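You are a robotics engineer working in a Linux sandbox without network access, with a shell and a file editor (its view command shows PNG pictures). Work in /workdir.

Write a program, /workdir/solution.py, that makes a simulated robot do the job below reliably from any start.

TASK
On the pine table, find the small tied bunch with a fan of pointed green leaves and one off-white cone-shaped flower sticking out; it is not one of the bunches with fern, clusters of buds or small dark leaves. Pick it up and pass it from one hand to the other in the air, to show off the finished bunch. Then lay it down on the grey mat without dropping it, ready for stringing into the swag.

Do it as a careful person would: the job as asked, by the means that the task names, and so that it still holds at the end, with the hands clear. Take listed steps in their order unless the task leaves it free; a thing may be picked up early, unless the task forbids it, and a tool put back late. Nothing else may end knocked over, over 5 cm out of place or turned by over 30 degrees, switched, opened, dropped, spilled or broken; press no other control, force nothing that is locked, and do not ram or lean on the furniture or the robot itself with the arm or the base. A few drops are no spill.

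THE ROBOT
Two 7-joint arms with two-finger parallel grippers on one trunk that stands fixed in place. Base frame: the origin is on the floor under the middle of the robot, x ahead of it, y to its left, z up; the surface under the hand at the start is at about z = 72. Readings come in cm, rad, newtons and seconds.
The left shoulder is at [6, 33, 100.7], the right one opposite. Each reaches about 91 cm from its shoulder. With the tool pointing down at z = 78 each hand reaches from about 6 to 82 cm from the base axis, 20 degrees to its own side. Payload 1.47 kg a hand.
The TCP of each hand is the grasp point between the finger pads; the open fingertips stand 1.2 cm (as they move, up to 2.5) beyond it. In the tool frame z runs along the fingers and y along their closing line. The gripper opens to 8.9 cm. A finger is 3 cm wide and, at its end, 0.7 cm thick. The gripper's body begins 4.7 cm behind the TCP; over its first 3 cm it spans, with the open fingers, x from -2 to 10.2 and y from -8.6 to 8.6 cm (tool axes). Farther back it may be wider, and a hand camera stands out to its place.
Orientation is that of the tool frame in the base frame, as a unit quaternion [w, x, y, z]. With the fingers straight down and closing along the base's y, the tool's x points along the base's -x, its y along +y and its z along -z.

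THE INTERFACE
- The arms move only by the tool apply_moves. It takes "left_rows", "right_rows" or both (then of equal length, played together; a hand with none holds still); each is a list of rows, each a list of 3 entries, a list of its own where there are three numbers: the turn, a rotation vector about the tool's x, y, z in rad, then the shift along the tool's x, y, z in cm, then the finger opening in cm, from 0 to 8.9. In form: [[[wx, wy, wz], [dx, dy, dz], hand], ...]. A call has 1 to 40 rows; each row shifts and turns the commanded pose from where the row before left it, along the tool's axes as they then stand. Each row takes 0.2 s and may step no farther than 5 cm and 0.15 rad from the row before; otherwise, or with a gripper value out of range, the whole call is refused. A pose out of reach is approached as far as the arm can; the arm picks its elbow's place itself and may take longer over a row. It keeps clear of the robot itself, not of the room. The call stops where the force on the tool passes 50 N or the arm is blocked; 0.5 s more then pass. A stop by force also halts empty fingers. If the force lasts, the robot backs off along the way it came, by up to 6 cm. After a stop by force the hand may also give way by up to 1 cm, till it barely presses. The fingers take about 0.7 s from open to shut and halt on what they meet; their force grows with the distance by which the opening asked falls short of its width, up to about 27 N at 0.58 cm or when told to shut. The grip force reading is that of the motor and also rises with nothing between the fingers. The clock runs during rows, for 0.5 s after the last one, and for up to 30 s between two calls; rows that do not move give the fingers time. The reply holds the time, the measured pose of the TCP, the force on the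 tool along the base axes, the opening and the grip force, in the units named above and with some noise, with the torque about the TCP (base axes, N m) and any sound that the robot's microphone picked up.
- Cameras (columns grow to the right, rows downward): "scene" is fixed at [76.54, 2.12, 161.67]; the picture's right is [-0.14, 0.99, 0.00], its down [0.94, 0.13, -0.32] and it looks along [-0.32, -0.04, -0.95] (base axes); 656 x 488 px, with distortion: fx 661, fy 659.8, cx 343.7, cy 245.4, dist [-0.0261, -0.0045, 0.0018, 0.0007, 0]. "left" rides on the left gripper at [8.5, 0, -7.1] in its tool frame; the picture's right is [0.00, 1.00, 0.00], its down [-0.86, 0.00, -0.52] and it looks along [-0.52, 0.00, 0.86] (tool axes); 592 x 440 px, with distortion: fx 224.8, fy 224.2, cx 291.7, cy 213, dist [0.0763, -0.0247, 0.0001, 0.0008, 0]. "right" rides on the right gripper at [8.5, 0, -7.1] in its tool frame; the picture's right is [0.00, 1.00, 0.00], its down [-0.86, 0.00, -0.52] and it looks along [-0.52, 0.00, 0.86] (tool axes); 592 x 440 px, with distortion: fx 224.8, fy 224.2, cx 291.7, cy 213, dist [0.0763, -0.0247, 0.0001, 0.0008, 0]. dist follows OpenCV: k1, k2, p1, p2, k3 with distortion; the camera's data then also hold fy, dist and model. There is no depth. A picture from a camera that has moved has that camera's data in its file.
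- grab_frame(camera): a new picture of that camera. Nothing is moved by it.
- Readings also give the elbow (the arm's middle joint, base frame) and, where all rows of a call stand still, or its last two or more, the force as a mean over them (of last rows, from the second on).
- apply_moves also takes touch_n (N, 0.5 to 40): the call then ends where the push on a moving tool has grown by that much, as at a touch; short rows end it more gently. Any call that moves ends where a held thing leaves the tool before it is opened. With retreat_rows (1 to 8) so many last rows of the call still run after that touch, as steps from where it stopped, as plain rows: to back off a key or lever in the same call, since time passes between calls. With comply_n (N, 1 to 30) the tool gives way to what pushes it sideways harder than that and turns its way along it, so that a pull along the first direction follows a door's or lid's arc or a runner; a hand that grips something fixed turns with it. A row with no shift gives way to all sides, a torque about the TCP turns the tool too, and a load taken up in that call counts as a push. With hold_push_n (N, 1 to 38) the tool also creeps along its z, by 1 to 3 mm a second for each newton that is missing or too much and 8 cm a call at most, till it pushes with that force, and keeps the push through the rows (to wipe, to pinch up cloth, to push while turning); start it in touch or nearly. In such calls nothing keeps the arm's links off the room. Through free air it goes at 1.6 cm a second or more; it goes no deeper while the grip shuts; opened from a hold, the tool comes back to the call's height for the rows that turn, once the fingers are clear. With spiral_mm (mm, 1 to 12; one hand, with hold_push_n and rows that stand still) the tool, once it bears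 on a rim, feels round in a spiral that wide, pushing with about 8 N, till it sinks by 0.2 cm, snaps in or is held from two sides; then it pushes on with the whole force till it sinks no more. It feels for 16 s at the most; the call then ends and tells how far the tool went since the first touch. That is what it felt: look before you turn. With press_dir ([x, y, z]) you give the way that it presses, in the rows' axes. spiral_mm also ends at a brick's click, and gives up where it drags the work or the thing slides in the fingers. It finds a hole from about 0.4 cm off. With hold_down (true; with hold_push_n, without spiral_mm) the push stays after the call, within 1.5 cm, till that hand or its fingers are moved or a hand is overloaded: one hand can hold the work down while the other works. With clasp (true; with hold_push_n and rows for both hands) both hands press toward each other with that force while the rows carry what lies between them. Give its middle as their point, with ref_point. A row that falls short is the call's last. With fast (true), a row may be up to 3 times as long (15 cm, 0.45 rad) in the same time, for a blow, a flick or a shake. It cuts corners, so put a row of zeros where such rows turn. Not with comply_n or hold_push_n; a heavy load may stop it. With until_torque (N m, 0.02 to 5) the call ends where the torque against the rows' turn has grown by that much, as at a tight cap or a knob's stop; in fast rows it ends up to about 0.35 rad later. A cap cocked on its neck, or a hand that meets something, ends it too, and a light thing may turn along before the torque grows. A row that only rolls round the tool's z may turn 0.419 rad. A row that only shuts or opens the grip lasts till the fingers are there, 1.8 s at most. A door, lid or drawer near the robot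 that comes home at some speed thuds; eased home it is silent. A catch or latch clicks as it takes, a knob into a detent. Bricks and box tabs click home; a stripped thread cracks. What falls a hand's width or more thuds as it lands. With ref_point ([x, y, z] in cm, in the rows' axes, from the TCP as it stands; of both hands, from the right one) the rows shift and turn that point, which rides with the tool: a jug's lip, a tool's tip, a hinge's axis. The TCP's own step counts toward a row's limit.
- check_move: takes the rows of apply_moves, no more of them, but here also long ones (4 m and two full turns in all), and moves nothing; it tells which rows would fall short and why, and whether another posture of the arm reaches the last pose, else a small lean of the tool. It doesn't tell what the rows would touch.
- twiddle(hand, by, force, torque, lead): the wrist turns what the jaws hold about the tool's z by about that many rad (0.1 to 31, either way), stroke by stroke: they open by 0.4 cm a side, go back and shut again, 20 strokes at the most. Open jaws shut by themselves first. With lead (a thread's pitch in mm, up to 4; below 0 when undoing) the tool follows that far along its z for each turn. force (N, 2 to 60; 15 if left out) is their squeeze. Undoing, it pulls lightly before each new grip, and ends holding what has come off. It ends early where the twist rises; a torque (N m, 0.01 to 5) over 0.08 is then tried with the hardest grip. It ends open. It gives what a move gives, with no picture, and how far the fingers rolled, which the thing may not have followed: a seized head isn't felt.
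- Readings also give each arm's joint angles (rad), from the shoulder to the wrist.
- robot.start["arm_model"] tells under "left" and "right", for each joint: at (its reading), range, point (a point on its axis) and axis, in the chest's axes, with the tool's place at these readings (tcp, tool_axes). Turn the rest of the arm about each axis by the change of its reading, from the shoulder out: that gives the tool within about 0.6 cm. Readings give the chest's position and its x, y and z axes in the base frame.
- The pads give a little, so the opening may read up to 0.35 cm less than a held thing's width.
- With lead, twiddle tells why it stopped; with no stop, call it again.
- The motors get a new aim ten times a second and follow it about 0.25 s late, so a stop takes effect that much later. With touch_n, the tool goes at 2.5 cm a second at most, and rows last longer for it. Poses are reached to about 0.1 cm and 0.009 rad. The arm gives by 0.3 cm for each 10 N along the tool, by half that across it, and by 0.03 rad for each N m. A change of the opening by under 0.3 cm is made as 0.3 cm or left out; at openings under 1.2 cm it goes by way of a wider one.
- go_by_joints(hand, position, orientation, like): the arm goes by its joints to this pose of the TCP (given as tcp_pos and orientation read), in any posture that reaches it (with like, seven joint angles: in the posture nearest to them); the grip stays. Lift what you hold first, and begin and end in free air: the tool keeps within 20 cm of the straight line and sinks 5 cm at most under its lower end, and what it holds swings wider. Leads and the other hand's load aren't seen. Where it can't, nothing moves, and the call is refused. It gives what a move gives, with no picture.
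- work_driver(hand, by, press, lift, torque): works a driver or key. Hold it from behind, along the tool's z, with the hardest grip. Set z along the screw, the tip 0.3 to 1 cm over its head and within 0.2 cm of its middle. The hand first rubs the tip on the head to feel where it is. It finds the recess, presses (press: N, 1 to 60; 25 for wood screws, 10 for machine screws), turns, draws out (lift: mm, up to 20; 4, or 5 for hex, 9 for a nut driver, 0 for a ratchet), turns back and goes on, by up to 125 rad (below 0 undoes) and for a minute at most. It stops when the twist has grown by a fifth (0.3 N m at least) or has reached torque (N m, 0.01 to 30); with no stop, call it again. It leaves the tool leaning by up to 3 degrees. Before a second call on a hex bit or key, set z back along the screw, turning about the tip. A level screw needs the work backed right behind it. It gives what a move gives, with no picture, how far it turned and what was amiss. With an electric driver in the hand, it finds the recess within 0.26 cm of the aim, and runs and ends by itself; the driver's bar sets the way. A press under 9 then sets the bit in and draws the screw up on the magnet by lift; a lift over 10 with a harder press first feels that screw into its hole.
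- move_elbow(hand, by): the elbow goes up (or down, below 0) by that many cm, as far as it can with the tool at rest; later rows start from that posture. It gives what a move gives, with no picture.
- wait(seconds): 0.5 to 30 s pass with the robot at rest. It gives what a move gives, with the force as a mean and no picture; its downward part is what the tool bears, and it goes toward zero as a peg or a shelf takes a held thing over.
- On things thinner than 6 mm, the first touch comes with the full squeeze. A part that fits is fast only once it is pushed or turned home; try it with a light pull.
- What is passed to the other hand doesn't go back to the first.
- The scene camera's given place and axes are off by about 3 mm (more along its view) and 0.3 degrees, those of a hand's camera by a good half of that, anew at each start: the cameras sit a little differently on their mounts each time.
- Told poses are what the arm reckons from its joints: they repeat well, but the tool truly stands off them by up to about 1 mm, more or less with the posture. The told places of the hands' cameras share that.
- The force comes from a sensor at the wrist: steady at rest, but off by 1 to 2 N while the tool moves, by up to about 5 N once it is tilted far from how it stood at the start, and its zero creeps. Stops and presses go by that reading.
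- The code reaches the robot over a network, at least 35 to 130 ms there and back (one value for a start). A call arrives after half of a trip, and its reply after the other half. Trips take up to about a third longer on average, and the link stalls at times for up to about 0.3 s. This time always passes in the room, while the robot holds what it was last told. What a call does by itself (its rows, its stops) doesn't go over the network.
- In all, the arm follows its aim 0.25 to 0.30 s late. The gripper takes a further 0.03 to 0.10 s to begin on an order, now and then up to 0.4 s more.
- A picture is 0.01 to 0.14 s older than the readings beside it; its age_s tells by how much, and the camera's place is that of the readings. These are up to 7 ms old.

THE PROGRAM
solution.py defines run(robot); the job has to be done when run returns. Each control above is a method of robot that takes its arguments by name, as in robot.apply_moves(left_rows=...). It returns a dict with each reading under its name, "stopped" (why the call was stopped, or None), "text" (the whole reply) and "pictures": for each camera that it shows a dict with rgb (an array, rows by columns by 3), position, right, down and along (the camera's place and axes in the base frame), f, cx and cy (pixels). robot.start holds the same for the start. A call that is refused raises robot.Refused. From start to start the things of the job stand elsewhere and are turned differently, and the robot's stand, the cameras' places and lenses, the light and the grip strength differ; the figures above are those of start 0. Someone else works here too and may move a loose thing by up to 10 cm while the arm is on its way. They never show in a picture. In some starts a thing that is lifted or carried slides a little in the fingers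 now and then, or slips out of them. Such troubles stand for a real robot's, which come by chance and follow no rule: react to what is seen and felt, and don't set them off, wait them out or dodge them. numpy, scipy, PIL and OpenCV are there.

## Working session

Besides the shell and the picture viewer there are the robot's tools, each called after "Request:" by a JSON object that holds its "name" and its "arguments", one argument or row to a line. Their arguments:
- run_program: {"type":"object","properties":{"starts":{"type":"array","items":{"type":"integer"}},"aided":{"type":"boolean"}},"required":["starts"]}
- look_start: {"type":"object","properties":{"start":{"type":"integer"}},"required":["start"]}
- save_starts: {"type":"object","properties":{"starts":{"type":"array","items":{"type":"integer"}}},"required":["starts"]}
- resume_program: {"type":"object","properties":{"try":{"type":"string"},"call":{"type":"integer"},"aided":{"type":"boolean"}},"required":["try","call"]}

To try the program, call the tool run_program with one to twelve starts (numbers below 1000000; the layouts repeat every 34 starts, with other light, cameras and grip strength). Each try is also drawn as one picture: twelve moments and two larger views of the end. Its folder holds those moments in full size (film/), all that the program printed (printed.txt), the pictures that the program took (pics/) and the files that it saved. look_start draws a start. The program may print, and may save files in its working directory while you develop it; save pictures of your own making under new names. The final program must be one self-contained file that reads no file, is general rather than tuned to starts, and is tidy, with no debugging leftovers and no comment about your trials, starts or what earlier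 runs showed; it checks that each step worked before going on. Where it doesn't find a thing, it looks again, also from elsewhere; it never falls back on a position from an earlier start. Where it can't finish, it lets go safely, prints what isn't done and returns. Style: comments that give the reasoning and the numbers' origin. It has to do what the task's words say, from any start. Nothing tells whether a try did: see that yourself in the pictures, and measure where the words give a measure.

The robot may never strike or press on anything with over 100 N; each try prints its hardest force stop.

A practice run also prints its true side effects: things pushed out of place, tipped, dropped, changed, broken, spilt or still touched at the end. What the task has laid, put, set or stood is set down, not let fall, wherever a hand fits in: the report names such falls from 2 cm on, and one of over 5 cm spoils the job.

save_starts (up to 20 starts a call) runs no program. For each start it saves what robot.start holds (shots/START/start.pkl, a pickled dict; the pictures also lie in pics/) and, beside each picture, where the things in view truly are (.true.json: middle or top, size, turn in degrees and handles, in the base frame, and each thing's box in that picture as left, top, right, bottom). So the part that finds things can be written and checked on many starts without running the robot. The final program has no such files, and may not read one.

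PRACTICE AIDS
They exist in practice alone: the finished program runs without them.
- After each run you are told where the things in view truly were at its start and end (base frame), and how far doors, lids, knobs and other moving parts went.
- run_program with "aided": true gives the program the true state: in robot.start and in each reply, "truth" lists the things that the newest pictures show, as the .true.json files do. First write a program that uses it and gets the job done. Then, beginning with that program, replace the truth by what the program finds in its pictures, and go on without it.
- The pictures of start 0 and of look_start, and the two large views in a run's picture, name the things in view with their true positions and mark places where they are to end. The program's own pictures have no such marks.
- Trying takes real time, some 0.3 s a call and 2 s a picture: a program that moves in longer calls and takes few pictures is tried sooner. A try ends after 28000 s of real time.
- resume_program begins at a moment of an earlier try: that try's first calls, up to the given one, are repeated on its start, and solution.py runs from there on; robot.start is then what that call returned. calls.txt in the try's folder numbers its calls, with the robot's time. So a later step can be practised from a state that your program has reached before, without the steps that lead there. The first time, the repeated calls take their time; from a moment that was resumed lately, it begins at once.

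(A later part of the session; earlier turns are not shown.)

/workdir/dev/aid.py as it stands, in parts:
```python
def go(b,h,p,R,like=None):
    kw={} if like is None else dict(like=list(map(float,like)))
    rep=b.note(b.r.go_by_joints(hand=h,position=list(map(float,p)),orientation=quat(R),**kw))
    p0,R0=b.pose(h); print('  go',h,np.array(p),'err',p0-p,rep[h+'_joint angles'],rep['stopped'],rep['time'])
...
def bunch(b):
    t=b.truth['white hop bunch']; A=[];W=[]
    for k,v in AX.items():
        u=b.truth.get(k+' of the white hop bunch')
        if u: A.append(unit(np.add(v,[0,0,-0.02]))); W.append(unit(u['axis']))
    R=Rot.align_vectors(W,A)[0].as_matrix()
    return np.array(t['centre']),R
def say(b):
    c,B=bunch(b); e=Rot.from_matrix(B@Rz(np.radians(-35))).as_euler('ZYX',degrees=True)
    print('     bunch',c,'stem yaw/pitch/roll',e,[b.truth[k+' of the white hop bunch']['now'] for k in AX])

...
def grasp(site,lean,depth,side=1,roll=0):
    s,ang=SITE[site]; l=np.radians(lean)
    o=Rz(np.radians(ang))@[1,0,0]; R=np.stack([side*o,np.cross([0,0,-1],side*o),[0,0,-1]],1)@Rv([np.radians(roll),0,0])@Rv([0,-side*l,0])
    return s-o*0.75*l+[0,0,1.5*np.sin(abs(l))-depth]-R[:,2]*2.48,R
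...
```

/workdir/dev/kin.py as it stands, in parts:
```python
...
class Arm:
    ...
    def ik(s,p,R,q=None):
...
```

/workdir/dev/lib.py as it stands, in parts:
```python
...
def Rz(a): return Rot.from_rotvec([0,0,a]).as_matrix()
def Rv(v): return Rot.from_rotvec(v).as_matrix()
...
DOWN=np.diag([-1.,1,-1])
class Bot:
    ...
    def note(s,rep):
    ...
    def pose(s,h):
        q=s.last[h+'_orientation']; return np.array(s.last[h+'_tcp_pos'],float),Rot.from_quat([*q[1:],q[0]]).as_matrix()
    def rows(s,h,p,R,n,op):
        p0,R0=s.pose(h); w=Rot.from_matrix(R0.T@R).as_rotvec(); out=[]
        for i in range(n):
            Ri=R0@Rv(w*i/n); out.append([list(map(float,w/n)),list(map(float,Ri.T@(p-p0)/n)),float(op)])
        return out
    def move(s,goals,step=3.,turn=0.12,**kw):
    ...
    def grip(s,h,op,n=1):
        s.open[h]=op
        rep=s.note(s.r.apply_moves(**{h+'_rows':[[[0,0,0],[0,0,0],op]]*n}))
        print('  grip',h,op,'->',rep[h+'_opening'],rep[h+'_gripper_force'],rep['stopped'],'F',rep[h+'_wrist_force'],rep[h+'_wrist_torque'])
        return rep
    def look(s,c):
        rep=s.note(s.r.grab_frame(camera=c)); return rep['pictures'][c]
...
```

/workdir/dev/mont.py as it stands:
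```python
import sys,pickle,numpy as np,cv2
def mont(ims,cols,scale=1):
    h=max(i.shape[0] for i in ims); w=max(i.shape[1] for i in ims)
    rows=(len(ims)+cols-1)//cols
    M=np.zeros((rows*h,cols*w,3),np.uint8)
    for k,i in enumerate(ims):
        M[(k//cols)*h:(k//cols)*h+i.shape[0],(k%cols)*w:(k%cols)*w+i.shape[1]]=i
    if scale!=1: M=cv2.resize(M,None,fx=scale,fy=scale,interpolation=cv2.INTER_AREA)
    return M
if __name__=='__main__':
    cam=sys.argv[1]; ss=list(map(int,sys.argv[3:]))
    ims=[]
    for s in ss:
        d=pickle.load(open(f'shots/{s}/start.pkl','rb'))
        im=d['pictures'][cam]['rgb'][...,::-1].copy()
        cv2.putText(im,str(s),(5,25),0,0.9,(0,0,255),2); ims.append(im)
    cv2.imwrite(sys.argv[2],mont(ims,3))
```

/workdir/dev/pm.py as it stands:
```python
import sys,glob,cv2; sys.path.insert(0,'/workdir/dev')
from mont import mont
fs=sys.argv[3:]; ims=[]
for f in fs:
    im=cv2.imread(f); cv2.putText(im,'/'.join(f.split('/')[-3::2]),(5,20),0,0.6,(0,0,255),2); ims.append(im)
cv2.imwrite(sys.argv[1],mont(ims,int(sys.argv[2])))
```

```bash
cd /workdir; cat runs/005_start0/printed.txt | cut -c1-260; ls runs/005_start0; python dev/pm.py view/a.png 3 $(ls runs/005_start0/pics/*.png | grep -v 000_ | head -12)
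```

```text
     bunch [ 69.  -19.9  72.5] stem yaw/pitch/roll [122.   0.   0.] [-1.1, 0.1, 0.4]
  grip right 8.9 -> 8.87 0.0 None F [0.1, 0.0, -0.1] [-0.01, 0.02, 0.0]
  go right [ 64.84 -14.33  85.5 ] err [-0.03 -0.01  0.01] [0.225, 0.675, -0.002, 1.41, 0.269, 1.157, 1.11] None 5.6
  move right [ 69.24 -20.66  78.9 ] err [-0.03 -0.06 -0.05] 0.006 F [-0.4, -0.2, -0.3] t 7.1
  move right [ 69.24 -20.66  74.9 ] err [0.06 0.13 0.04] 0.004 F [-0.1, 0.0, 0.0] t 9.3
  grip right 0 -> 0.0 21.1 None F [0.1, -0.4, 3.2] [0.03, -0.07, -0.01]
     bunch [ 69.2 -19.7  72.5] stem yaw/pitch/roll [110.3   -3.82  -3.34] [-2.3, -2.0, -1.0]
STOP stopped in row 3 (right hand): the held thing left the tool; the commanded pose is now the measured one
  move right [ 69.24 -20.66  85.9 ] err [-0.01  0.09 -8.17] 0.004 F [-0.2, -0.3, 0.1] t 11.7
     bunch [ 69.1 -19.6  72.5] stem yaw/pitch/roll [108.31  -0.01  -0.  ] [-1.2, 0.0, 0.3]
  go right [56.69 -1.86 89.23] err [-0.03 -0.04  0.05] [0.496, 0.396, -0.014, 1.782, 0.307, 0.853, 1.88] None 13.5
     bunch [ 69.1 -19.6  72.5] stem yaw/pitch/roll [108.31  -0.01  -0.  ] [-1.2, 0.0, 0.3]
  grip left 6 -> 6.0 0.1 None F [-0.1, 0.2, -0.2] [-0.03, -0.01, 0.0]
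Traceback (most recent call last):
  File "solution.py", line 130, in run
    go(b,'left',pre,R,A['left'].ik(pre,R)); snap(b,'left','A')
    ~~^^^^^^^^^^^^^^^^^^^^^^^^^^^^^^^^^^^^
  File "solution.py", line 86, in go
    rep=b.note(b.r.go_by_joints(hand=h,position=list(map(float,p)),orientation=quat(R),**kw))
               ~~~~~~~~~~~~~~~~^^^^^^^^^^^^^^^^^^^^^^^^^^^^^^^^^^^^^^^^^^^^^^^^^^^^^^^^^^^^^
Refused: it found no way there; nothing moved
calls.txt
film
film.png
log.pkl
pics
printed.txt
solution.py
```

View /workdir/view/a.png

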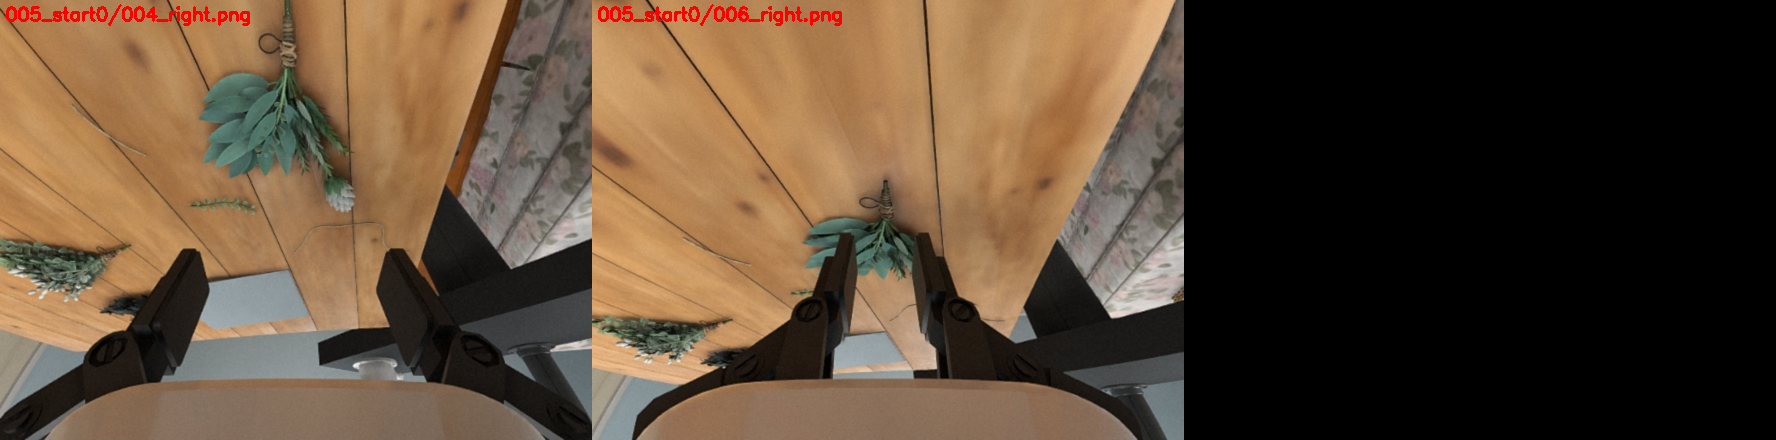

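```bash
cd /workdir; cat > dev/e5.py <<'E'
def touch(b,h,dz,n=2,step=0.1):
    p,R=b.pose(h); k=int(dz/step)
    rep=b.note(b.r.apply_moves(**{h+'_rows':b.rows(h,p-[0,0,dz],R,k,b.open[h])},touch_n=n))
    return b.pose(h)[0][2],rep['stopped'] is not None,rep[h+'_wrist_force']
def run(robot):
    b=Bot(robot); A={h:Arm(robot.start,h) for h in('left','right')}
    R0=Rz(2.0)@DOWN
    go(b,'right',[61,1,85],R0,A['right'].ik(np.array([61,1,85.]),R0))
    for op,lean,roll in [(0,0,0),(3,0,0),(5,0,0),(2,10,0),(2,20,0),(2,30,0),(2,-30,0),(2,0,15),(4,0,15)]:
        b.open['right']=op; R=R0@Rv([np.radians(roll),0,0])@Rv([0,-np.radians(lean),0])
        b.move({'right':(np.array([61,1,76.]),R)}); z=touch(b,'right',3.5); print('TOUCH',op,lean,roll,z)
        b.move({'right':(np.array([61,1,77.]),R)})
    for lean,up,sh in [(0,0.1,0),(0,0.1,0.5),(15,0.1,0),(15,0.1,-0.5),(0,0.05,-0.3),(25,0.1,0)]:
        b.look('scene') if False else None
        c,B=bunch(b); B=Rz(np.radians(b.truth['white hop bunch']['yaw'])); g,G=grasp('tie',lean,depth=0); p,R=c+B@g,B@G; p=p+B@[-0.82*sh,0.57*sh,0]
        b.open['right']=2.8
        b.move({'right':(p+[0,0,6],R)}); b.move({'right':(p+[0,0,0.4],R)})
        z=touch(b,'right',1.5); print('TIE',lean,up,sh,z,p[2]); 
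        pr,Rr=b.pose('right'); b.move({'right':(pr+[0,0,up],Rr)})
        b.grip('right',0,2); say(b)
        b.move({'right':(p+[0,0,3],R)},step=1); say(b); print(b.last['right_opening'])
        b.move({'right':(p+[0,0,0.3],R)},step=1); b.grip('right',3,2); b.move({'right':(p+[0,0,6],R)}); say(b)
E
(cat dev/lib.py dev/kin.py dev/aid.py; cat dev/e5.py) > solution.py
```

```text
(no output)
```

Request:
{"name": "run_program", "arguments": {
  "starts": [0],
  "aided": true
}}

```text
start 0: the program ran to its end; ended at 136 s after 82 calls; force stops 0; side effects: none; picture: runs/006_start0/film.png
truly, at the start (base frame, cm): white hop bunch middle [69.0, -19.9, 72.5], turned 157.0 degrees; silicone glue mat middle [54.5, 19.1, 72.6], turned 135.0 degrees; white hop spray of the white hop bunch middle [61.5, -14.6, 73.2], turned to -1.1 degrees (shut 0.0, open 30.0); short piece of twine middle [51.2, -7.3, 72.1]; willow leaf spray of the white hop bunch middle [67.5, -14.1, 73.0], turned to 0.1 degrees (shut 0.0, open 30.0); main spray of the white hop bunch middle [68.2, -14.3, 72.4], turned to 0.4 degrees (shut 0.0, open 30.0); short fern sprig middle [67.2, -3.5, 72.2], turned 135.0 degrees; dark eucalyptus bunch middle [66.8, 25.0, 73.4], turned 135.0 degrees; dark eucalyptus spray of the dark eucalyptus bunch middle [70.1, 28.1, 73.6], turned to -2.0 degrees (shut 0.0, open 30.0); twine offcut middle [78.1, -6.7, 72.1]; wire nippers middle [84.0, -29.1, 72.5], turned 108.0 degrees; main spray of the dark eucalyptus bunch middle [72.3, 30.5, 72.9], turned to -0.0 degrees (shut 0.0, open 30.0)
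truly, at the end (base frame, cm): white hop bunch middle [70.4, -18.2, 72.5], turned 161.0 degrees; silicone glue mat middle [54.5, 19.1, 72.6], turned 135.0 degrees; willow leaf spray of the white hop bunch middle [68.6, -12.5, 73.0], turned to -0.2 degrees (shut 0.0, open 30.0); main spray of the white hop bunch middle [69.3, -12.7, 72.4], turned to 0.0 degrees (shut 0.0, open 30.0); white hop spray of the white hop bunch middle [62.7, -13.4, 73.2], turned to -1.4 degrees (shut 0.0, open 30.0); twine offcut middle [78.1, -6.7, 72.1]; short fern sprig middle [67.2, -3.5, 72.2], turned 135.0 degrees; wire nippers middle [84.0, -29.1, 72.5], turned 108.0 degrees; nippers handle middle [86.9, -29.1, 72.6], turned to -0.0 degrees (shut 0.0, open 10.0); short piece of twine middle [51.2, -7.3, 72.1]; snowberry bunch middle [93.8, -9.3, 73.0], turned 135.0 degrees; white bud spray of the snowberry bunch middle [97.5, -9.7, 73.9], turned to 0.5 degrees (shut 0.0, open 30.0); second white bud spray of the snowberry bunch middle [97.0, -7.1, 74.3], turned to -3.8 degrees (shut 0.0, open 30.0); leaf rosette bunch middle [96.3, -25.3, 73.1], turned 135.0 degrees; main spray of the snowberry bunch middle [101.0, -9.5, 72.8], turned to 0.4 degrees (shut 0.0, open 30.0); bead fern bunch middle [78.2, 16.3, 72.6], turned 135.0 degrees
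truly, parts that move: white hop spray of the white hop bunch turns from 0 (shut) to 30 (open) degrees: -1.1 at the start, -2.6 to 3.1 on the way, -1.4 at the end; willow leaf spray of the white hop bunch turns from 0 (shut) to 30 (open) degrees: 0.1 at the start, -2.1 to 12.1 on the way, -0.2 at the end; main spray of the white hop bunch turns from 0 (shut) to 30 (open) degrees: 0.4 at the start, -1.2 to 22.2 on the way, 0 at the end; dark eucalyptus spray of the dark eucalyptus bunch turns from 0 (shut) to 30 (open) degrees: -2 at the start, -2 to -2 on the way, -2 at the end; main spray of the dark eucalyptus bunch turns from 0 (shut) to 30 (open) degrees: -0 at the start, -0 to -0 on the way, -0 at the end; white bud spray of the bead fern bunch turns from 0 (shut) to 30 (open) degrees: -4.5 at the start, -4.5 to -4.5 on the way, -4.5 at the end; bead fern spray of the bead fern bunch turns from 0 (shut) to 30 (open) degrees: -3.1 at the start, -3.1 to -3.1 on the way, -3.1 at the end; main spray of the bead fern bunch turns from 0 (shut) to 30 (open) degrees: 1.1 at the start, 1.1 to 1.1 on the way, 1.1 at the end
 -0.3, -0.1] t 106.7
  grip right 3 -> 2.99 0.0 None F [-0.5, -0.2, 0.3] [0.01, -0.08, -0.01]
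  move right [ 70.48 -19.14  81.28] err [ 0.01 -0.   -0.05] 0.006 F [-0.9, 0.0, -0.2] t 108.8
     bunch [ 70.4 -18.5  72.5] stem yaw/pitch/roll [125.81  -0.02  -0.  ] [-1.1, 0.1, 0.4]
  move right [ 70.25 -18.64  80.98] err [ 0.09 -0.07 -0.07] 0.005 F [-0.1, -0.4, 0.0] t 110.8
  move right [ 70.25 -18.64  75.38] err [-0.05  0.04  0.17] 0.006 F [0.2, -0.3, 0.0] t 112.5
TIE 0 0.05 -0.3 (np.float64(74.67), True, [0.0, -0.4, 0.6]) 74.98
  move right [ 70.28 -18.59  74.72] err [-0.06  0.01 -0.04] 0.0 F [-0.6, -0.4, 0.5] t 116.2
  grip right 0 -> 0.83 27.3 None F [-1.8, -0.7, 4.7] [0.11, -0.07, 0.01]
     bunch [ 70.4 -18.5  72.7] stem yaw/pitch/roll [123.15  -0.52  10.91] [-2.3, 4.6, 11.4]
  move right [ 70.25 -18.64  77.98] err [-0.07  0.03 -0.32] 0.007 F [0.0, -0.3, -0.4] t 118.7
     bunch [ 70.3 -18.5  75.3] stem yaw/pitch/roll [124.22   0.02  21.26] [-2.4, 6.1, 0.6]
0.77
  move right [ 70.25 -18.64  75.28] err [ 0.01 -0.01  0.1 ] 0.003 F [-0.1, -0.6, 1.3] t 119.9
  grip right 3 -> 3.04 0.1 None F [-0.4, -0.2, 0.3] [0.03, -0.06, 0.0]
  move right [ 70.25 -18.64  80.98] err [-0.04 -0.   -0.14] 0.003 F [-0.2, -0.5, -0.3] t 122.2
     bunch [ 70.4 -18.3  72.5] stem yaw/pitch/roll [128.87  -0.03  -0.62] [-1.0, -0.2, 0.4]
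  move right [ 70.9  -19.24  81.38] err [-0.    0.02  0.08] 0.008 F [-0.6, -0.4, -0.4] t 123.7
  move right [ 70.9  -19.24  75.78] err [ 0.07 -0.01  0.02] 0.006 F [-0.8, -0.4, -0.6] t 124.8
TIE 25 0.1 0 (np.float64(74.89), True, [-0.6, -0.2, 0.6]) 75.38157070446194
  move right [ 70.91 -19.23  74.99] err [ 0.02 -0.01  0.02] 0.002 F [-0.5, -0.3, 0.0] t 128.6
  grip right 0 -> 0.0 20.5 stopped in row 2 (right hand): the held thing left the tool; the commanded pose is now the measured one F [-0.2, -0.6, 1.5] [0.04, -0.12, -0.03]
     bunch [ 70.5 -18.2  72.4] stem yaw/pitch/roll [126.34  -3.73   0.39] [-2.2, -2.1, -1.0]
  move right [ 70.9  -19.24  78.38] err [-0.01 -0.   -0.1 ] 0.006 F [-0.4, -0.3, 0.0] t 132.7
     bunch [ 70.4 -18.2  72.5] stem yaw/pitch/roll [125.63  -0.02   0.  ] [-1.4, -0.2, 0.0]
0.0
  move right [ 70.9  -19.24  75.68] err [-0.    0.01  0.03] 0.005 F [-0.2, -0.2, 0.5] t 133.9
  grip right 3 -> 2.99 0.1 None F [-0.8, -0.4, -0.1] [0.04, -0.11, -0.03]
  move right [ 70.9  -19.24  81.38] err [-0.01  0.01 -0.02] 0.006 F [-0.7, -0.6, 0.2] t 136.1
     bunch [ 70.4 -18.2  72.5] stem yaw/pitch/roll [125.63  -0.02   0.  ] [-1.4, -0.2, 0.0]
```

```bash
cd /workdir; grep -v '  move' runs/006_start0/printed.txt | cut -c1-200
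```

```text
  go right [61  1 85] err [-0.01  0.02 -0.02] [0.564, 0.726, -0.014, 1.34, 0.01, 1.08, 1.689] None 5.5
TOUCH 0 0 0 (np.float64(74.42), True, [-0.1, -0.3, 0.4])
TOUCH 3 0 0 (np.float64(74.51), True, [-0.3, -0.6, 0.3])
TOUCH 5 0 0 (np.float64(74.27), True, [-0.1, -0.2, 1.0])
TOUCH 2 10 0 (np.float64(74.73), True, [-0.4, -0.6, 0.4])
TOUCH 2 20 0 (np.float64(74.86), True, [-0.7, -0.2, 0.4])
TOUCH 2 30 0 (np.float64(74.91), True, [-0.8, -0.7, 0.4])
TOUCH 2 -30 0 (np.float64(74.93), True, [-0.1, -0.5, 0.8])
TOUCH 2 0 15 (np.float64(74.84), True, [-0.3, -0.5, 0.6])
TOUCH 4 0 15 (np.float64(74.94), True, [-0.3, -0.6, 0.7])
TIE 0 0.1 0 (np.float64(74.66), True, [-0.4, -0.4, 0.8]) 74.98
  grip right 0 -> 0.0 22.0 None F [-2.3, -1.1, 7.7] [0.12, 0.06, 0.03]
     bunch [ 69.1 -19.7  72.5] stem yaw/pitch/roll [118.02  -2.17 -11.04] [3.1, -2.1, -0.1]
     bunch [ 69.1 -19.7  72.5] stem yaw/pitch/roll [117.4   -0.03  -0.62] [-1.0, -0.2, 0.4]
0.0
  grip right 3 -> 2.99 0.1 None F [-0.8, -0.4, 3.5] [0.1, -0.08, 0.01]
     bunch [ 70.5 -19.   72.5] stem yaw/pitch/roll [119.43  -0.03  -0.62] [-0.7, 0.1, 0.7]
TIE 0 0.1 0.5 (np.float64(74.66), True, [-0.2, -0.4, 0.9]) 74.98
  grip right 0 -> 0.77 27.3 None F [-1.8, -0.9, 5.2] [0.15, -0.07, 0.01]
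     bunch [ 70.6 -18.9  72.8] stem yaw/pitch/roll [117.75  -1.31  12.58] [-2.2, 6.1, 12.2]
     bunch [ 70.4 -18.9  75.1] stem yaw/pitch/roll [120.12  -1.38  27.39] [-2.3, -0.9, 5.6]
0.65
  grip right 3 -> 2.99 0.1 None F [-0.3, -0.3, 0.3] [0.05, -0.06, -0.01]
     bunch [ 70.5 -18.8  72.5] stem yaw/pitch/roll [122.11  -0.02  -0.62] [-1.0, -0.2, 0.3]
TIE 15 0.1 0 (np.float64(74.81), True, [-0.6, -0.5, 0.5]) 75.28372461685068
  grip right 0 -> 0.56 25.6 None F [-0.4, -0.2, 0.3] [0.01, -0.08, -0.02]
     bunch [ 70.5 -18.8  72.5] stem yaw/pitch/roll [122.72  -0.     0.63] [-1.4, 0.5, 1.0]
     bunch [ 70.5 -18.9  75.8] stem yaw/pitch/roll [123.59   0.77   2.16] [-2.3, -2.0, -1.0]
0.56
  grip right 3 -> 2.99 0.0 None F [-0.3, -0.3, 0.0] [0.04, -0.06, -0.01]
     bunch [ 70.5 -18.8  72.5] stem yaw/pitch/roll [123.56   0.73  -0.33] [-1.1, 0.1, 0.4]
TIE 15 0.1 -0.5 (np.float64(74.79), True, [-0.4, -0.4, 0.7]) 75.28372461685068
  grip right 0 -> 0.56 25.5 None F [-0.2, -0.1, 0.3] [0.04, -0.08, -0.01]
     bunch [ 70.4 -18.7  72.5] stem yaw/pitch/roll [124.06  -0.71   1.57] [-2.6, -0.7, 1.3]
     bunch [ 70.4 -18.7  75.8] stem yaw/pitch/roll [124.09  -2.21   1.6 ] [-2.5, -0.7, -1.2]
0.56
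  grip right 3 -> 2.99 0.0 None F [-0.5, -0.2, 0.3] [0.01, -0.08, -0.01]
     bunch [ 70.4 -18.5  72.5] stem yaw/pitch/roll [125.81  -0.02  -0.  ] [-1.1, 0.1, 0.4]
TIE 0 0.05 -0.3 (np.float64(74.67), True, [0.0, -0.4, 0.6]) 74.98
  grip right 0 -> 0.83 27.3 None F [-1.8, -0.7, 4.7] [0.11, -0.07, 0.01]
     bunch [ 70.4 -18.5  72.7] stem yaw/pitch/roll [123.15  -0.52  10.91] [-2.3, 4.6, 11.4]
     bunch [ 70.3 -18.5  75.3] stem yaw/pitch/roll [124.22   0.02  21.26] [-2.4, 6.1, 0.6]
0.77
  grip right 3 -> 3.04 0.1 None F [-0.4, -0.2, 0.3] [0.03, -0.06, 0.0]
     bunch [ 70.4 -18.3  72.5] stem yaw/pitch/roll [128.87  -0.03  -0.62] [-1.0, -0.2, 0.4]
TIE 25 0.1 0 (np.float64(74.89), True, [-0.6, -0.2, 0.6]) 75.38157070446194
  grip right 0 -> 0.0 20.5 stopped in row 2 (right hand): the held thing left the tool; the commanded pose is now the measured one F [-0.2, -0.6, 1.5] [0.04, -0.12, -0.03]
     bunch [ 70.5 -18.2  72.4] stem yaw/pitch/roll [126.34  -3.73   0.39] [-2.2, -2.1, -1.0]
     bunch [ 70.4 -18.2  72.5] stem yaw/pitch/roll [125.63  -0.02   0.  ] [-1.4, -0.2, 0.0]
0.0
  grip right 3 -> 2.99 0.1 None F [-0.8, -0.4, -0.1] [0.04, -0.11, -0.03]
     bunch [ 70.4 -18.2  72.5] stem yaw/pitch/roll [125.63  -0.02   0.  ] [-1.4, -0.2, 0.0]
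```

```bash
cd /workdir; cat > dev/e6.py <<'E'
def q(b,tag):
    c,B=bunch(b); p,R=b.pose('left'); e=Rot.from_matrix(B0.T@B@Rz(np.radians(-35))).as_euler('ZYX',degrees=True)+[35,0,0]
    print('   >',tag,'d',Rz(np.radians(35))@B0.T@(c-c0),'ypr',e.round(0),'op',b.last['left_opening'],b.last['right_opening'],'F',b.last['left_wrist_force'])
def run(robot):
    global B0,c0
    b=Bot(robot); A={h:Arm(robot.start,h) for h in('left','right')}
    c,B=bunch(b)
    g,G=grasp('cone',20,1.1); p,R=c+B@g,B@G
    b.grip('right',5)
    go(b,'right',p+[0,0,8],R,A['right'].ik(p+[0,0,8],R)); b.move({'right':(p,R)},step=1)
    b.grip('right',0,2); b.move({'right':(p+[0,0,8],R)},step=1.5)
    BH=Rz(np.radians(-80)); cH=np.array([58,-2,79])-BH@[6,-1,0]
    pH,RH=cH+BH@g,BH@G
    go(b,'right',pH,RH,A['right'].ik(pH,RH))
    first=True
    for lean,sh,dp in TESTS:
        c,B=bunch(b); p,R=b.pose('right'); g,G=B.T@(p-c),B.T@R
        b.move({'right':(cH+BH@g,BH@G)}); c0,B0=c,B=bunch(b)
        print('> TEST',lean,sh,dp)
        g,G=grasp('tie',lean,dp); g=g+np.array([-0.819,0.574,0])*sh; p,R=c+B@g,B@G
        b.open['left']=4.5
        if first: go(b,'left',p+[0,0,6],R,A['left'].ik(p+[0,0,6],R)); b.grip('left',4.5); first=False
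        b.move({'left':(p,R)},step=2)
        b.grip('left',0,2); q(b,'both')
        b.grip('right',5.5,2); b.note(robot.wait(seconds=1)); q(b,'left')
        if b.last['left_opening']<0.2: print('> LOST'); 
        c,B=bunch(b); g,G=grasp('cone',20,1.2); pr,Rr=b.pose('right')
        b.move({'right':(c+B@g,B@G)},step=2); b.grip('right',0,2); b.grip('left',4.5,2)
        b.move({'left':(p+[0,0,3],R)},step=2)
E
(cat dev/lib.py dev/kin.py dev/aid.py; echo "TESTS=[(5,s,1.0) for s in (2.0,1.5,1.0,0.5,0,-0.5,-1.0)]+[(20,s,1.3) for s in (1.5,1,0.5,0,-0.5,-1.0)]+[(5,s,0.6) for s in (1.5,0.75,0)]"; cat dev/e6.py) > solution.py
```

```text
(no output)
```

Request:
{"name": "run_program", "arguments": {
  "starts": [0],
  "aided": true
}}

```text
start 0: the program ran to its end; ended at 195 s after 152 calls; force stops 0; side effects: bunch hop spray3 is still touched; bunch hop went back to the first hand; picture: runs/007_start0/film.png
truly, at the start (base frame, cm): white hop bunch middle [69.0, -19.9, 72.5], turned 157.0 degrees; silicone glue mat middle [54.5, 19.1, 72.6], turned 135.0 degrees; white hop spray of the white hop bunch middle [61.5, -14.6, 73.2], turned to -1.1 degrees (shut 0.0, open 30.0); short piece of twine middle [51.2, -7.3, 72.1]; willow leaf spray of the white hop bunch middle [67.5, -14.1, 73.0], turned to 0.1 degrees (shut 0.0, open 30.0); main spray of the white hop bunch middle [68.2, -14.3, 72.4], turned to 0.4 degrees (shut 0.0, open 30.0); short fern sprig middle [67.2, -3.5, 72.2], turned 135.0 degrees; dark eucalyptus bunch middle [66.8, 25.0, 73.4], turned 135.0 degrees; dark eucalyptus spray of the dark eucalyptus bunch middle [70.1, 28.1, 73.6], turned to -2.0 degrees (shut 0.0, open 30.0); twine offcut middle [78.1, -6.7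, 72.1]; wire nippers middle [84.0, -29.1, 72.5], turned 108.0 degrees; main spray of the dark eucalyptus bunch middle [72.3, 30.5, 72.9], turned to -0.0 degrees (shut 0.0, open 30.0)
truly, at the end (base frame, cm): white hop bunch middle [58.0, 2.5, 72.5], turned -79.0 degrees; silicone glue mat middle [54.5, 19.1, 72.6], turned 135.0 degrees; white hop spray of the white hop bunch middle [57.8, -6.5, 73.2], turned to -1.0 degrees (shut 0.0, open 30.0); short piece of twine middle [51.2, -7.3, 72.1]; willow leaf spray of the white hop bunch middle [54.0, -1.9, 73.0], turned to -0.4 degrees (shut 0.0, open 30.0); main spray of the white hop bunch middle [53.9, -1.2, 72.5], turned to 0.6 degrees (shut 0.0, open 30.0); short fern sprig middle [67.2, -3.5, 72.2], turned 135.0 degrees; twine offcut middle [78.1, -6.7, 72.1]; dark eucalyptus bunch middle [66.8, 25.0, 73.4], turned 135.0 degrees; bead fern bunch middle [78.2, 16.3, 72.6], turned 135.0 degrees; dark eucalyptus spray of the dark eucalyptus bunch middle [70.1, 28.1, 73.6], turned to -2.0 degrees (shut 0.0, open 30.0); white bud spray of the bead fern bunch middle [81.5, 21.0, 73.9], turned to -4.5 degrees (shut 0.0, open 30.0); bead fern spray of the bead fern bunch middle [83.9, 19.4, 73.1], turned to -3.1 degrees (shut 0.0, open 30.0); main spray of the dark eucalyptus bunch middle [72.3, 30.5, 72.9], turned to -0.0 degrees (shut 0.0, open 30.0); wire nippers middle [84.0, -29.1, 72.5], turned 108.0 degrees; main spray of the bead fern bunch middle [86.0, 20.5, 72.6], turned to 1.1 degrees (shut 0.0, open 30.0)
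truly, parts that move: white hop spray of the white hop bunch turns from 0 (shut) to 30 (open) degrees: -1.1 at the start, -4.8 to 2.6 on the way, -1 at the end; willow leaf spray of the white hop bunch turns from 0 (shut) to 30 (open) degrees: 0.1 at the start, -2.4 to 9.6 on the way, -0.4 at the end; main spray of the white hop bunch turns from 0 (shut) to 30 (open) degrees: 0.4 at the start, -5.8 to 1.7 on the way, 0.6 at the end; dark eucalyptus spray of the dark eucalyptus bunch turns from 0 (shut) to 30 (open) degrees: -2 at the start, -2 to -2 on the way, -2 at the end; main spray of the dark eucalyptus bunch turns from 0 (shut) to 30 (open) degrees: -0 at the start, -0 to -0 on the way, -0 at the end; nippers handle turns from 0 (shut) to 10 (open) degrees: -0 at the start, -0 to -0 on the way, -0 at the end; second white bud spray of the snowberry bunch turns from 0 (shut) to 30 (open) degrees: -3.8 at the start, -3.8 to -3.8 on the way, -3.8 at the end; white bud spray of the snowberry bunch turns from 0 (shut) to 30 (open) degrees: 0.5 at the start, 0.5 to 0.5 on the way, 0.5 at the end
 5 1.5 0.6
  move left [59.01  5.81 81.  ] err [ 0.02 -0.05  0.08] 0.005 F [0.1, -0.3, 0.4] t 163.2
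  grip left 0 -> 0.0 21.5 None F [0.3, -0.2, 0.7] [0.03, 0.05, -0.01]
   > both d [ 0.13 -0.05 -0.6 ] ypr [-0. -3.  2.] op 0.0 2.6 F [0.3, -0.2, 0.7]
  grip right 5.5 -> 5.44 0.0 None F [-0.8, -0.5, 0.2] [0.05, -0.13, -0.02]
   > left d [ 1.23  0.84 -6.51] ypr [-0.  1. -1.] op 0.0 5.44 F [0.3, -0.2, 0.7]
> LOST
  move right [ 58.19 -10.63  74.81] err [-0.01  0.05 -0.02] 0.008 F [-0.4, -0.5, 0.2] t 168.6
  grip right 0 -> 2.6 27.0 None F [-0.4, -1.2, 2.3] [0.09, -0.12, -0.03]
  grip left 4.5 -> 4.49 0.1 None F [0.4, -0.4, 0.6] [0.06, 0.08, -0.02]
  move left [59.01  5.81 84.  ] err [-0.03  0.02 -0.05] 0.004 F [0.1, -0.4, 0.2] t 172.3
  move right [57.95 -9.14 81.42] err [-0.08 -0.01 -0.1 ] 0.005 F [-0.6, -0.6, -0.4] t 173.5
> TEST 5 0.75 0.6
  move left [58.6   5.01 81.06] err [-0.01  0.   -0.03] 0.007 F [0.0, 0.2, 0.2] t 174.4
  grip left 0 -> 0.0 21.6 stopped in row 2 (left hand): the held thing left the tool; the commanded pose is now the measured one F [0.5, 0.3, 0.8] [-0.08, 0.06, 0.0]
   > both d [ 0.26 -0.21 -0.89] ypr [ 2. -4.  2.] op 0.0 2.64 F [0.5, 0.3, 0.8]
  grip right 5.5 -> 5.44 0.1 None F [-0.6, -0.7, 0.0] [0.08, -0.1, -0.02]
   > left d [ 1.29  0.7  -6.43] ypr [ 1. -2.  1.] op 0.0 5.44 F [0.3, 0.3, 0.5]
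> LOST
  move right [ 58.11 -10.23  74.81] err [-0.03  0.03  0.06] 0.005 F [-0.6, -0.4, 0.2] t 180.3
  grip right 0 -> 2.6 26.8 None F [-0.6, -0.7, 1.1] [0.08, -0.1, -0.01]
  grip left 4.5 -> 4.49 0.2 None F [0.3, 0.4, 0.4] [-0.06, 0.07, 0.0]
  move left [58.6   5.01 84.06] err [ 0.01 -0.02 -0.01] 0.005 F [0.1, 0.2, 0.4] t 183.7
  move right [57.93 -9.09 81.58] err [ 0.1  0.  -0. ] 0.005 F [-0.6, -0.5, -0.4] t 185.1
> TEST 5 0 0.6
  move left [58.48  4.23 81.12] err [-0.04 -0.04 -0.02] 0.008 F [0.3, -0.1, 0.5] t 186.0
  grip left 0 -> 0.0 20.5 None F [0.1, 0.1, 0.5] [-0.01, 0.03, 0.0]
   > both d [ 0.27 -0.2  -1.09] ypr [ 1. -4.  2.] op 0.0 2.6 F [0.1, 0.1, 0.5]
  grip right 5.5 -> 5.53 0.0 None F [-0.7, -0.6, -0.1] [0.09, -0.12, -0.02]
   > left d [ 1.7   0.79 -6.5 ] ypr [ 1. -3.  1.] op 0.0 5.53 F [0.1, 0.0, 0.5]
> LOST
  move right [ 58.23 -10.7   74.94] err [-0.01 -0.02  0.05] 0.006 F [-0.9, -0.6, 0.2] t 191.6
  grip right 0 -> 2.6 26.6 None F [-0.6, -0.5, -0.2] [0.07, -0.1, -0.03]
  grip left 4.5 -> 4.52 0.1 None F [0.2, 0.1, 0.3] [-0.01, 0.04, 0.0]
  move left [58.48  4.23 84.12] err [ 0.01 -0.   -0.04] 0.007 F [-0.2, 0.4, -0.3] t 195.3
```

```bash
cd /workdir; grep -E '>|STOP|Error' runs/007_start0/printed.txt | grep -v grip | cut -c1-200
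```

```text
> TEST 5 2.0 1.0
   > both d [ 0.  -0.  -0.1] ypr [ 0. -1.  0.] op 0.59 2.6 F [-0.2, -0.2, 0.3]
   > left d [ 0.  -0.  -0.1] ypr [ 1. -0. -0.] op 0.59 5.44 F [-0.1, 0.1, 0.3]
> TEST 5 1.5 1.0
   > both d [ 0.13 -0.05 -0.1 ] ypr [ 3.  1. -1.] op 0.65 2.6 F [0.8, 2.3, -0.2]
   > left d [ 0.22 -0.   -0.  ] ypr [ 3.  0. -1.] op 0.65 5.44 F [-0.2, 0.1, 0.1]
> TEST 5 1.0 1.0
   > both d [ 0.06  0.58 -0.1 ] ypr [-5. -2.  2.] op 2.24 2.64 F [-2.8, 1.6, 0.3]
   > left d [ 0.11  0.71 -0.  ] ypr [-3. -3.  3.] op 2.19 5.47 F [-0.2, 0.1, 0.2]
> TEST 5 0.5 1.0
   > both d [ 0.06  0.58 -0.1 ] ypr [-5. -3.  3.] op 2.24 2.64 F [-2.8, 1.8, 0.0]
   > left d [0.11 0.71 0.  ] ypr [-4. -2.  3.] op 2.19 5.47 F [-0.3, -0.1, 0.1]
> TEST 5 0 1.0
   > both d [ 0.06  0.58 -0.  ] ypr [-4. -2.  2.] op 2.24 2.6 F [-2.2, 1.8, 0.2]
   > left d [ 0.11  0.71 -0.01] ypr [-4. -2.  3.] op 2.19 5.44 F [-0.2, 0.0, 0.1]
> TEST 5 -0.5 1.0
   > both d [ 0.06  0.58 -0.1 ] ypr [-5. -3.  3.] op 2.24 2.6 F [-1.7, 1.8, 0.1]
   > left d [0.11 0.71 0.  ] ypr [-4. -3.  3.] op 2.19 5.44 F [-0.3, 0.0, 0.0]
> TEST 5 -1.0 1.0
   > both d [ 0.48 -0.33 -1.1 ] ypr [ 3. -4.  2.] op 0.65 2.64 F [1.6, 1.9, 0.1]
   > left d [ 0.84 -0.39 -1.3 ] ypr [  6. -11. -28.] op 0.32 5.44 F [-0.4, 0.5, 0.1]
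> TEST 20 1.5 1.3
   > both d [ 0.05 -0.09 -0.7 ] ypr [ 1. -4.  2.] op 0.0 2.64 F [0.2, -0.3, 0.2]
   > left d [ 0.9   0.81 -6.59] ypr [ 4.  0. -1.] op 0.0 5.47 F [0.1, -0.3, 0.0]
> LOST
> TEST 20 1 1.3
   > both d [ 0.07 -0.08 -0.5 ] ypr [ 1. -3.  1.] op 0.53 2.6 F [-0.2, 0.9, 0.3]
   > left d [ 2.71  0.16 -6.38] ypr [ 5. -3.  1.] op 0.0 5.44 F [0.2, -0.2, 0.1]
> LOST
> TEST 20 0.5 1.3
   > both d [-0.02  0.54 -0.09] ypr [-5. -2.  3.] op 2.24 2.6 F [-2.1, 1.6, -0.1]
   > left d [-0.03  0.76  0.12] ypr [-4. -2.  3.] op 2.24 5.44 F [0.3, -0.1, 0.2]
> TEST 20 0 1.3
   > both d [ 0.06  0.58 -0.09] ypr [-4. -3.  3.] op 2.24 2.6 F [-2.8, 1.5, 0.2]
   > left d [ 0.01  0.67 -0.09] ypr [-4. -3.  3.] op 2.24 5.44 F [-0.1, -0.5, -0.3]
> TEST 20 -0.5 1.3
   > both d [ 0.06  0.58 -0.2 ] ypr [-5. -2.  2.] op 2.24 2.6 F [-2.1, 1.8, 0.4]
   > left d [ 0.1   0.71 -0.1 ] ypr [-4. -3.  3.] op 2.24 5.44 F [0.0, -0.4, 0.2]
> TEST 20 -1.0 1.3
   > both d [ 0.15  0.62 -0.2 ] ypr [-8. -4.  4.] op 2.28 2.6 F [-1.4, 2.4, 0.1]
   > left d [ 0.2   0.76 -0.1 ] ypr [-6. -3.  4.] op 2.24 5.44 F [0.6, -0.6, -0.1]
> TEST 5 1.5 0.6
   > both d [ 0.13 -0.05 -0.6 ] ypr [-0. -3.  2.] op 0.0 2.6 F [0.3, -0.2, 0.7]
   > left d [ 1.23  0.84 -6.51] ypr [-0.  1. -1.] op 0.0 5.44 F [0.3, -0.2, 0.7]
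> LOST
> TEST 5 0.75 0.6
   > both d [ 0.26 -0.21 -0.89] ypr [ 2. -4.  2.] op 0.0 2.64 F [0.5, 0.3, 0.8]
   > left d [ 1.29  0.7  -6.43] ypr [ 1. -2.  1.] op 0.0 5.44 F [0.3, 0.3, 0.5]
> LOST
> TEST 5 0 0.6
   > both d [ 0.27 -0.2  -1.09] ypr [ 1. -4.  2.] op 0.0 2.6 F [0.1, 0.1, 0.5]
   > left d [ 1.7   0.79 -6.5 ] ypr [ 1. -3.  1.] op 0.0 5.53 F [0.1, 0.0, 0.5]
> LOST
```

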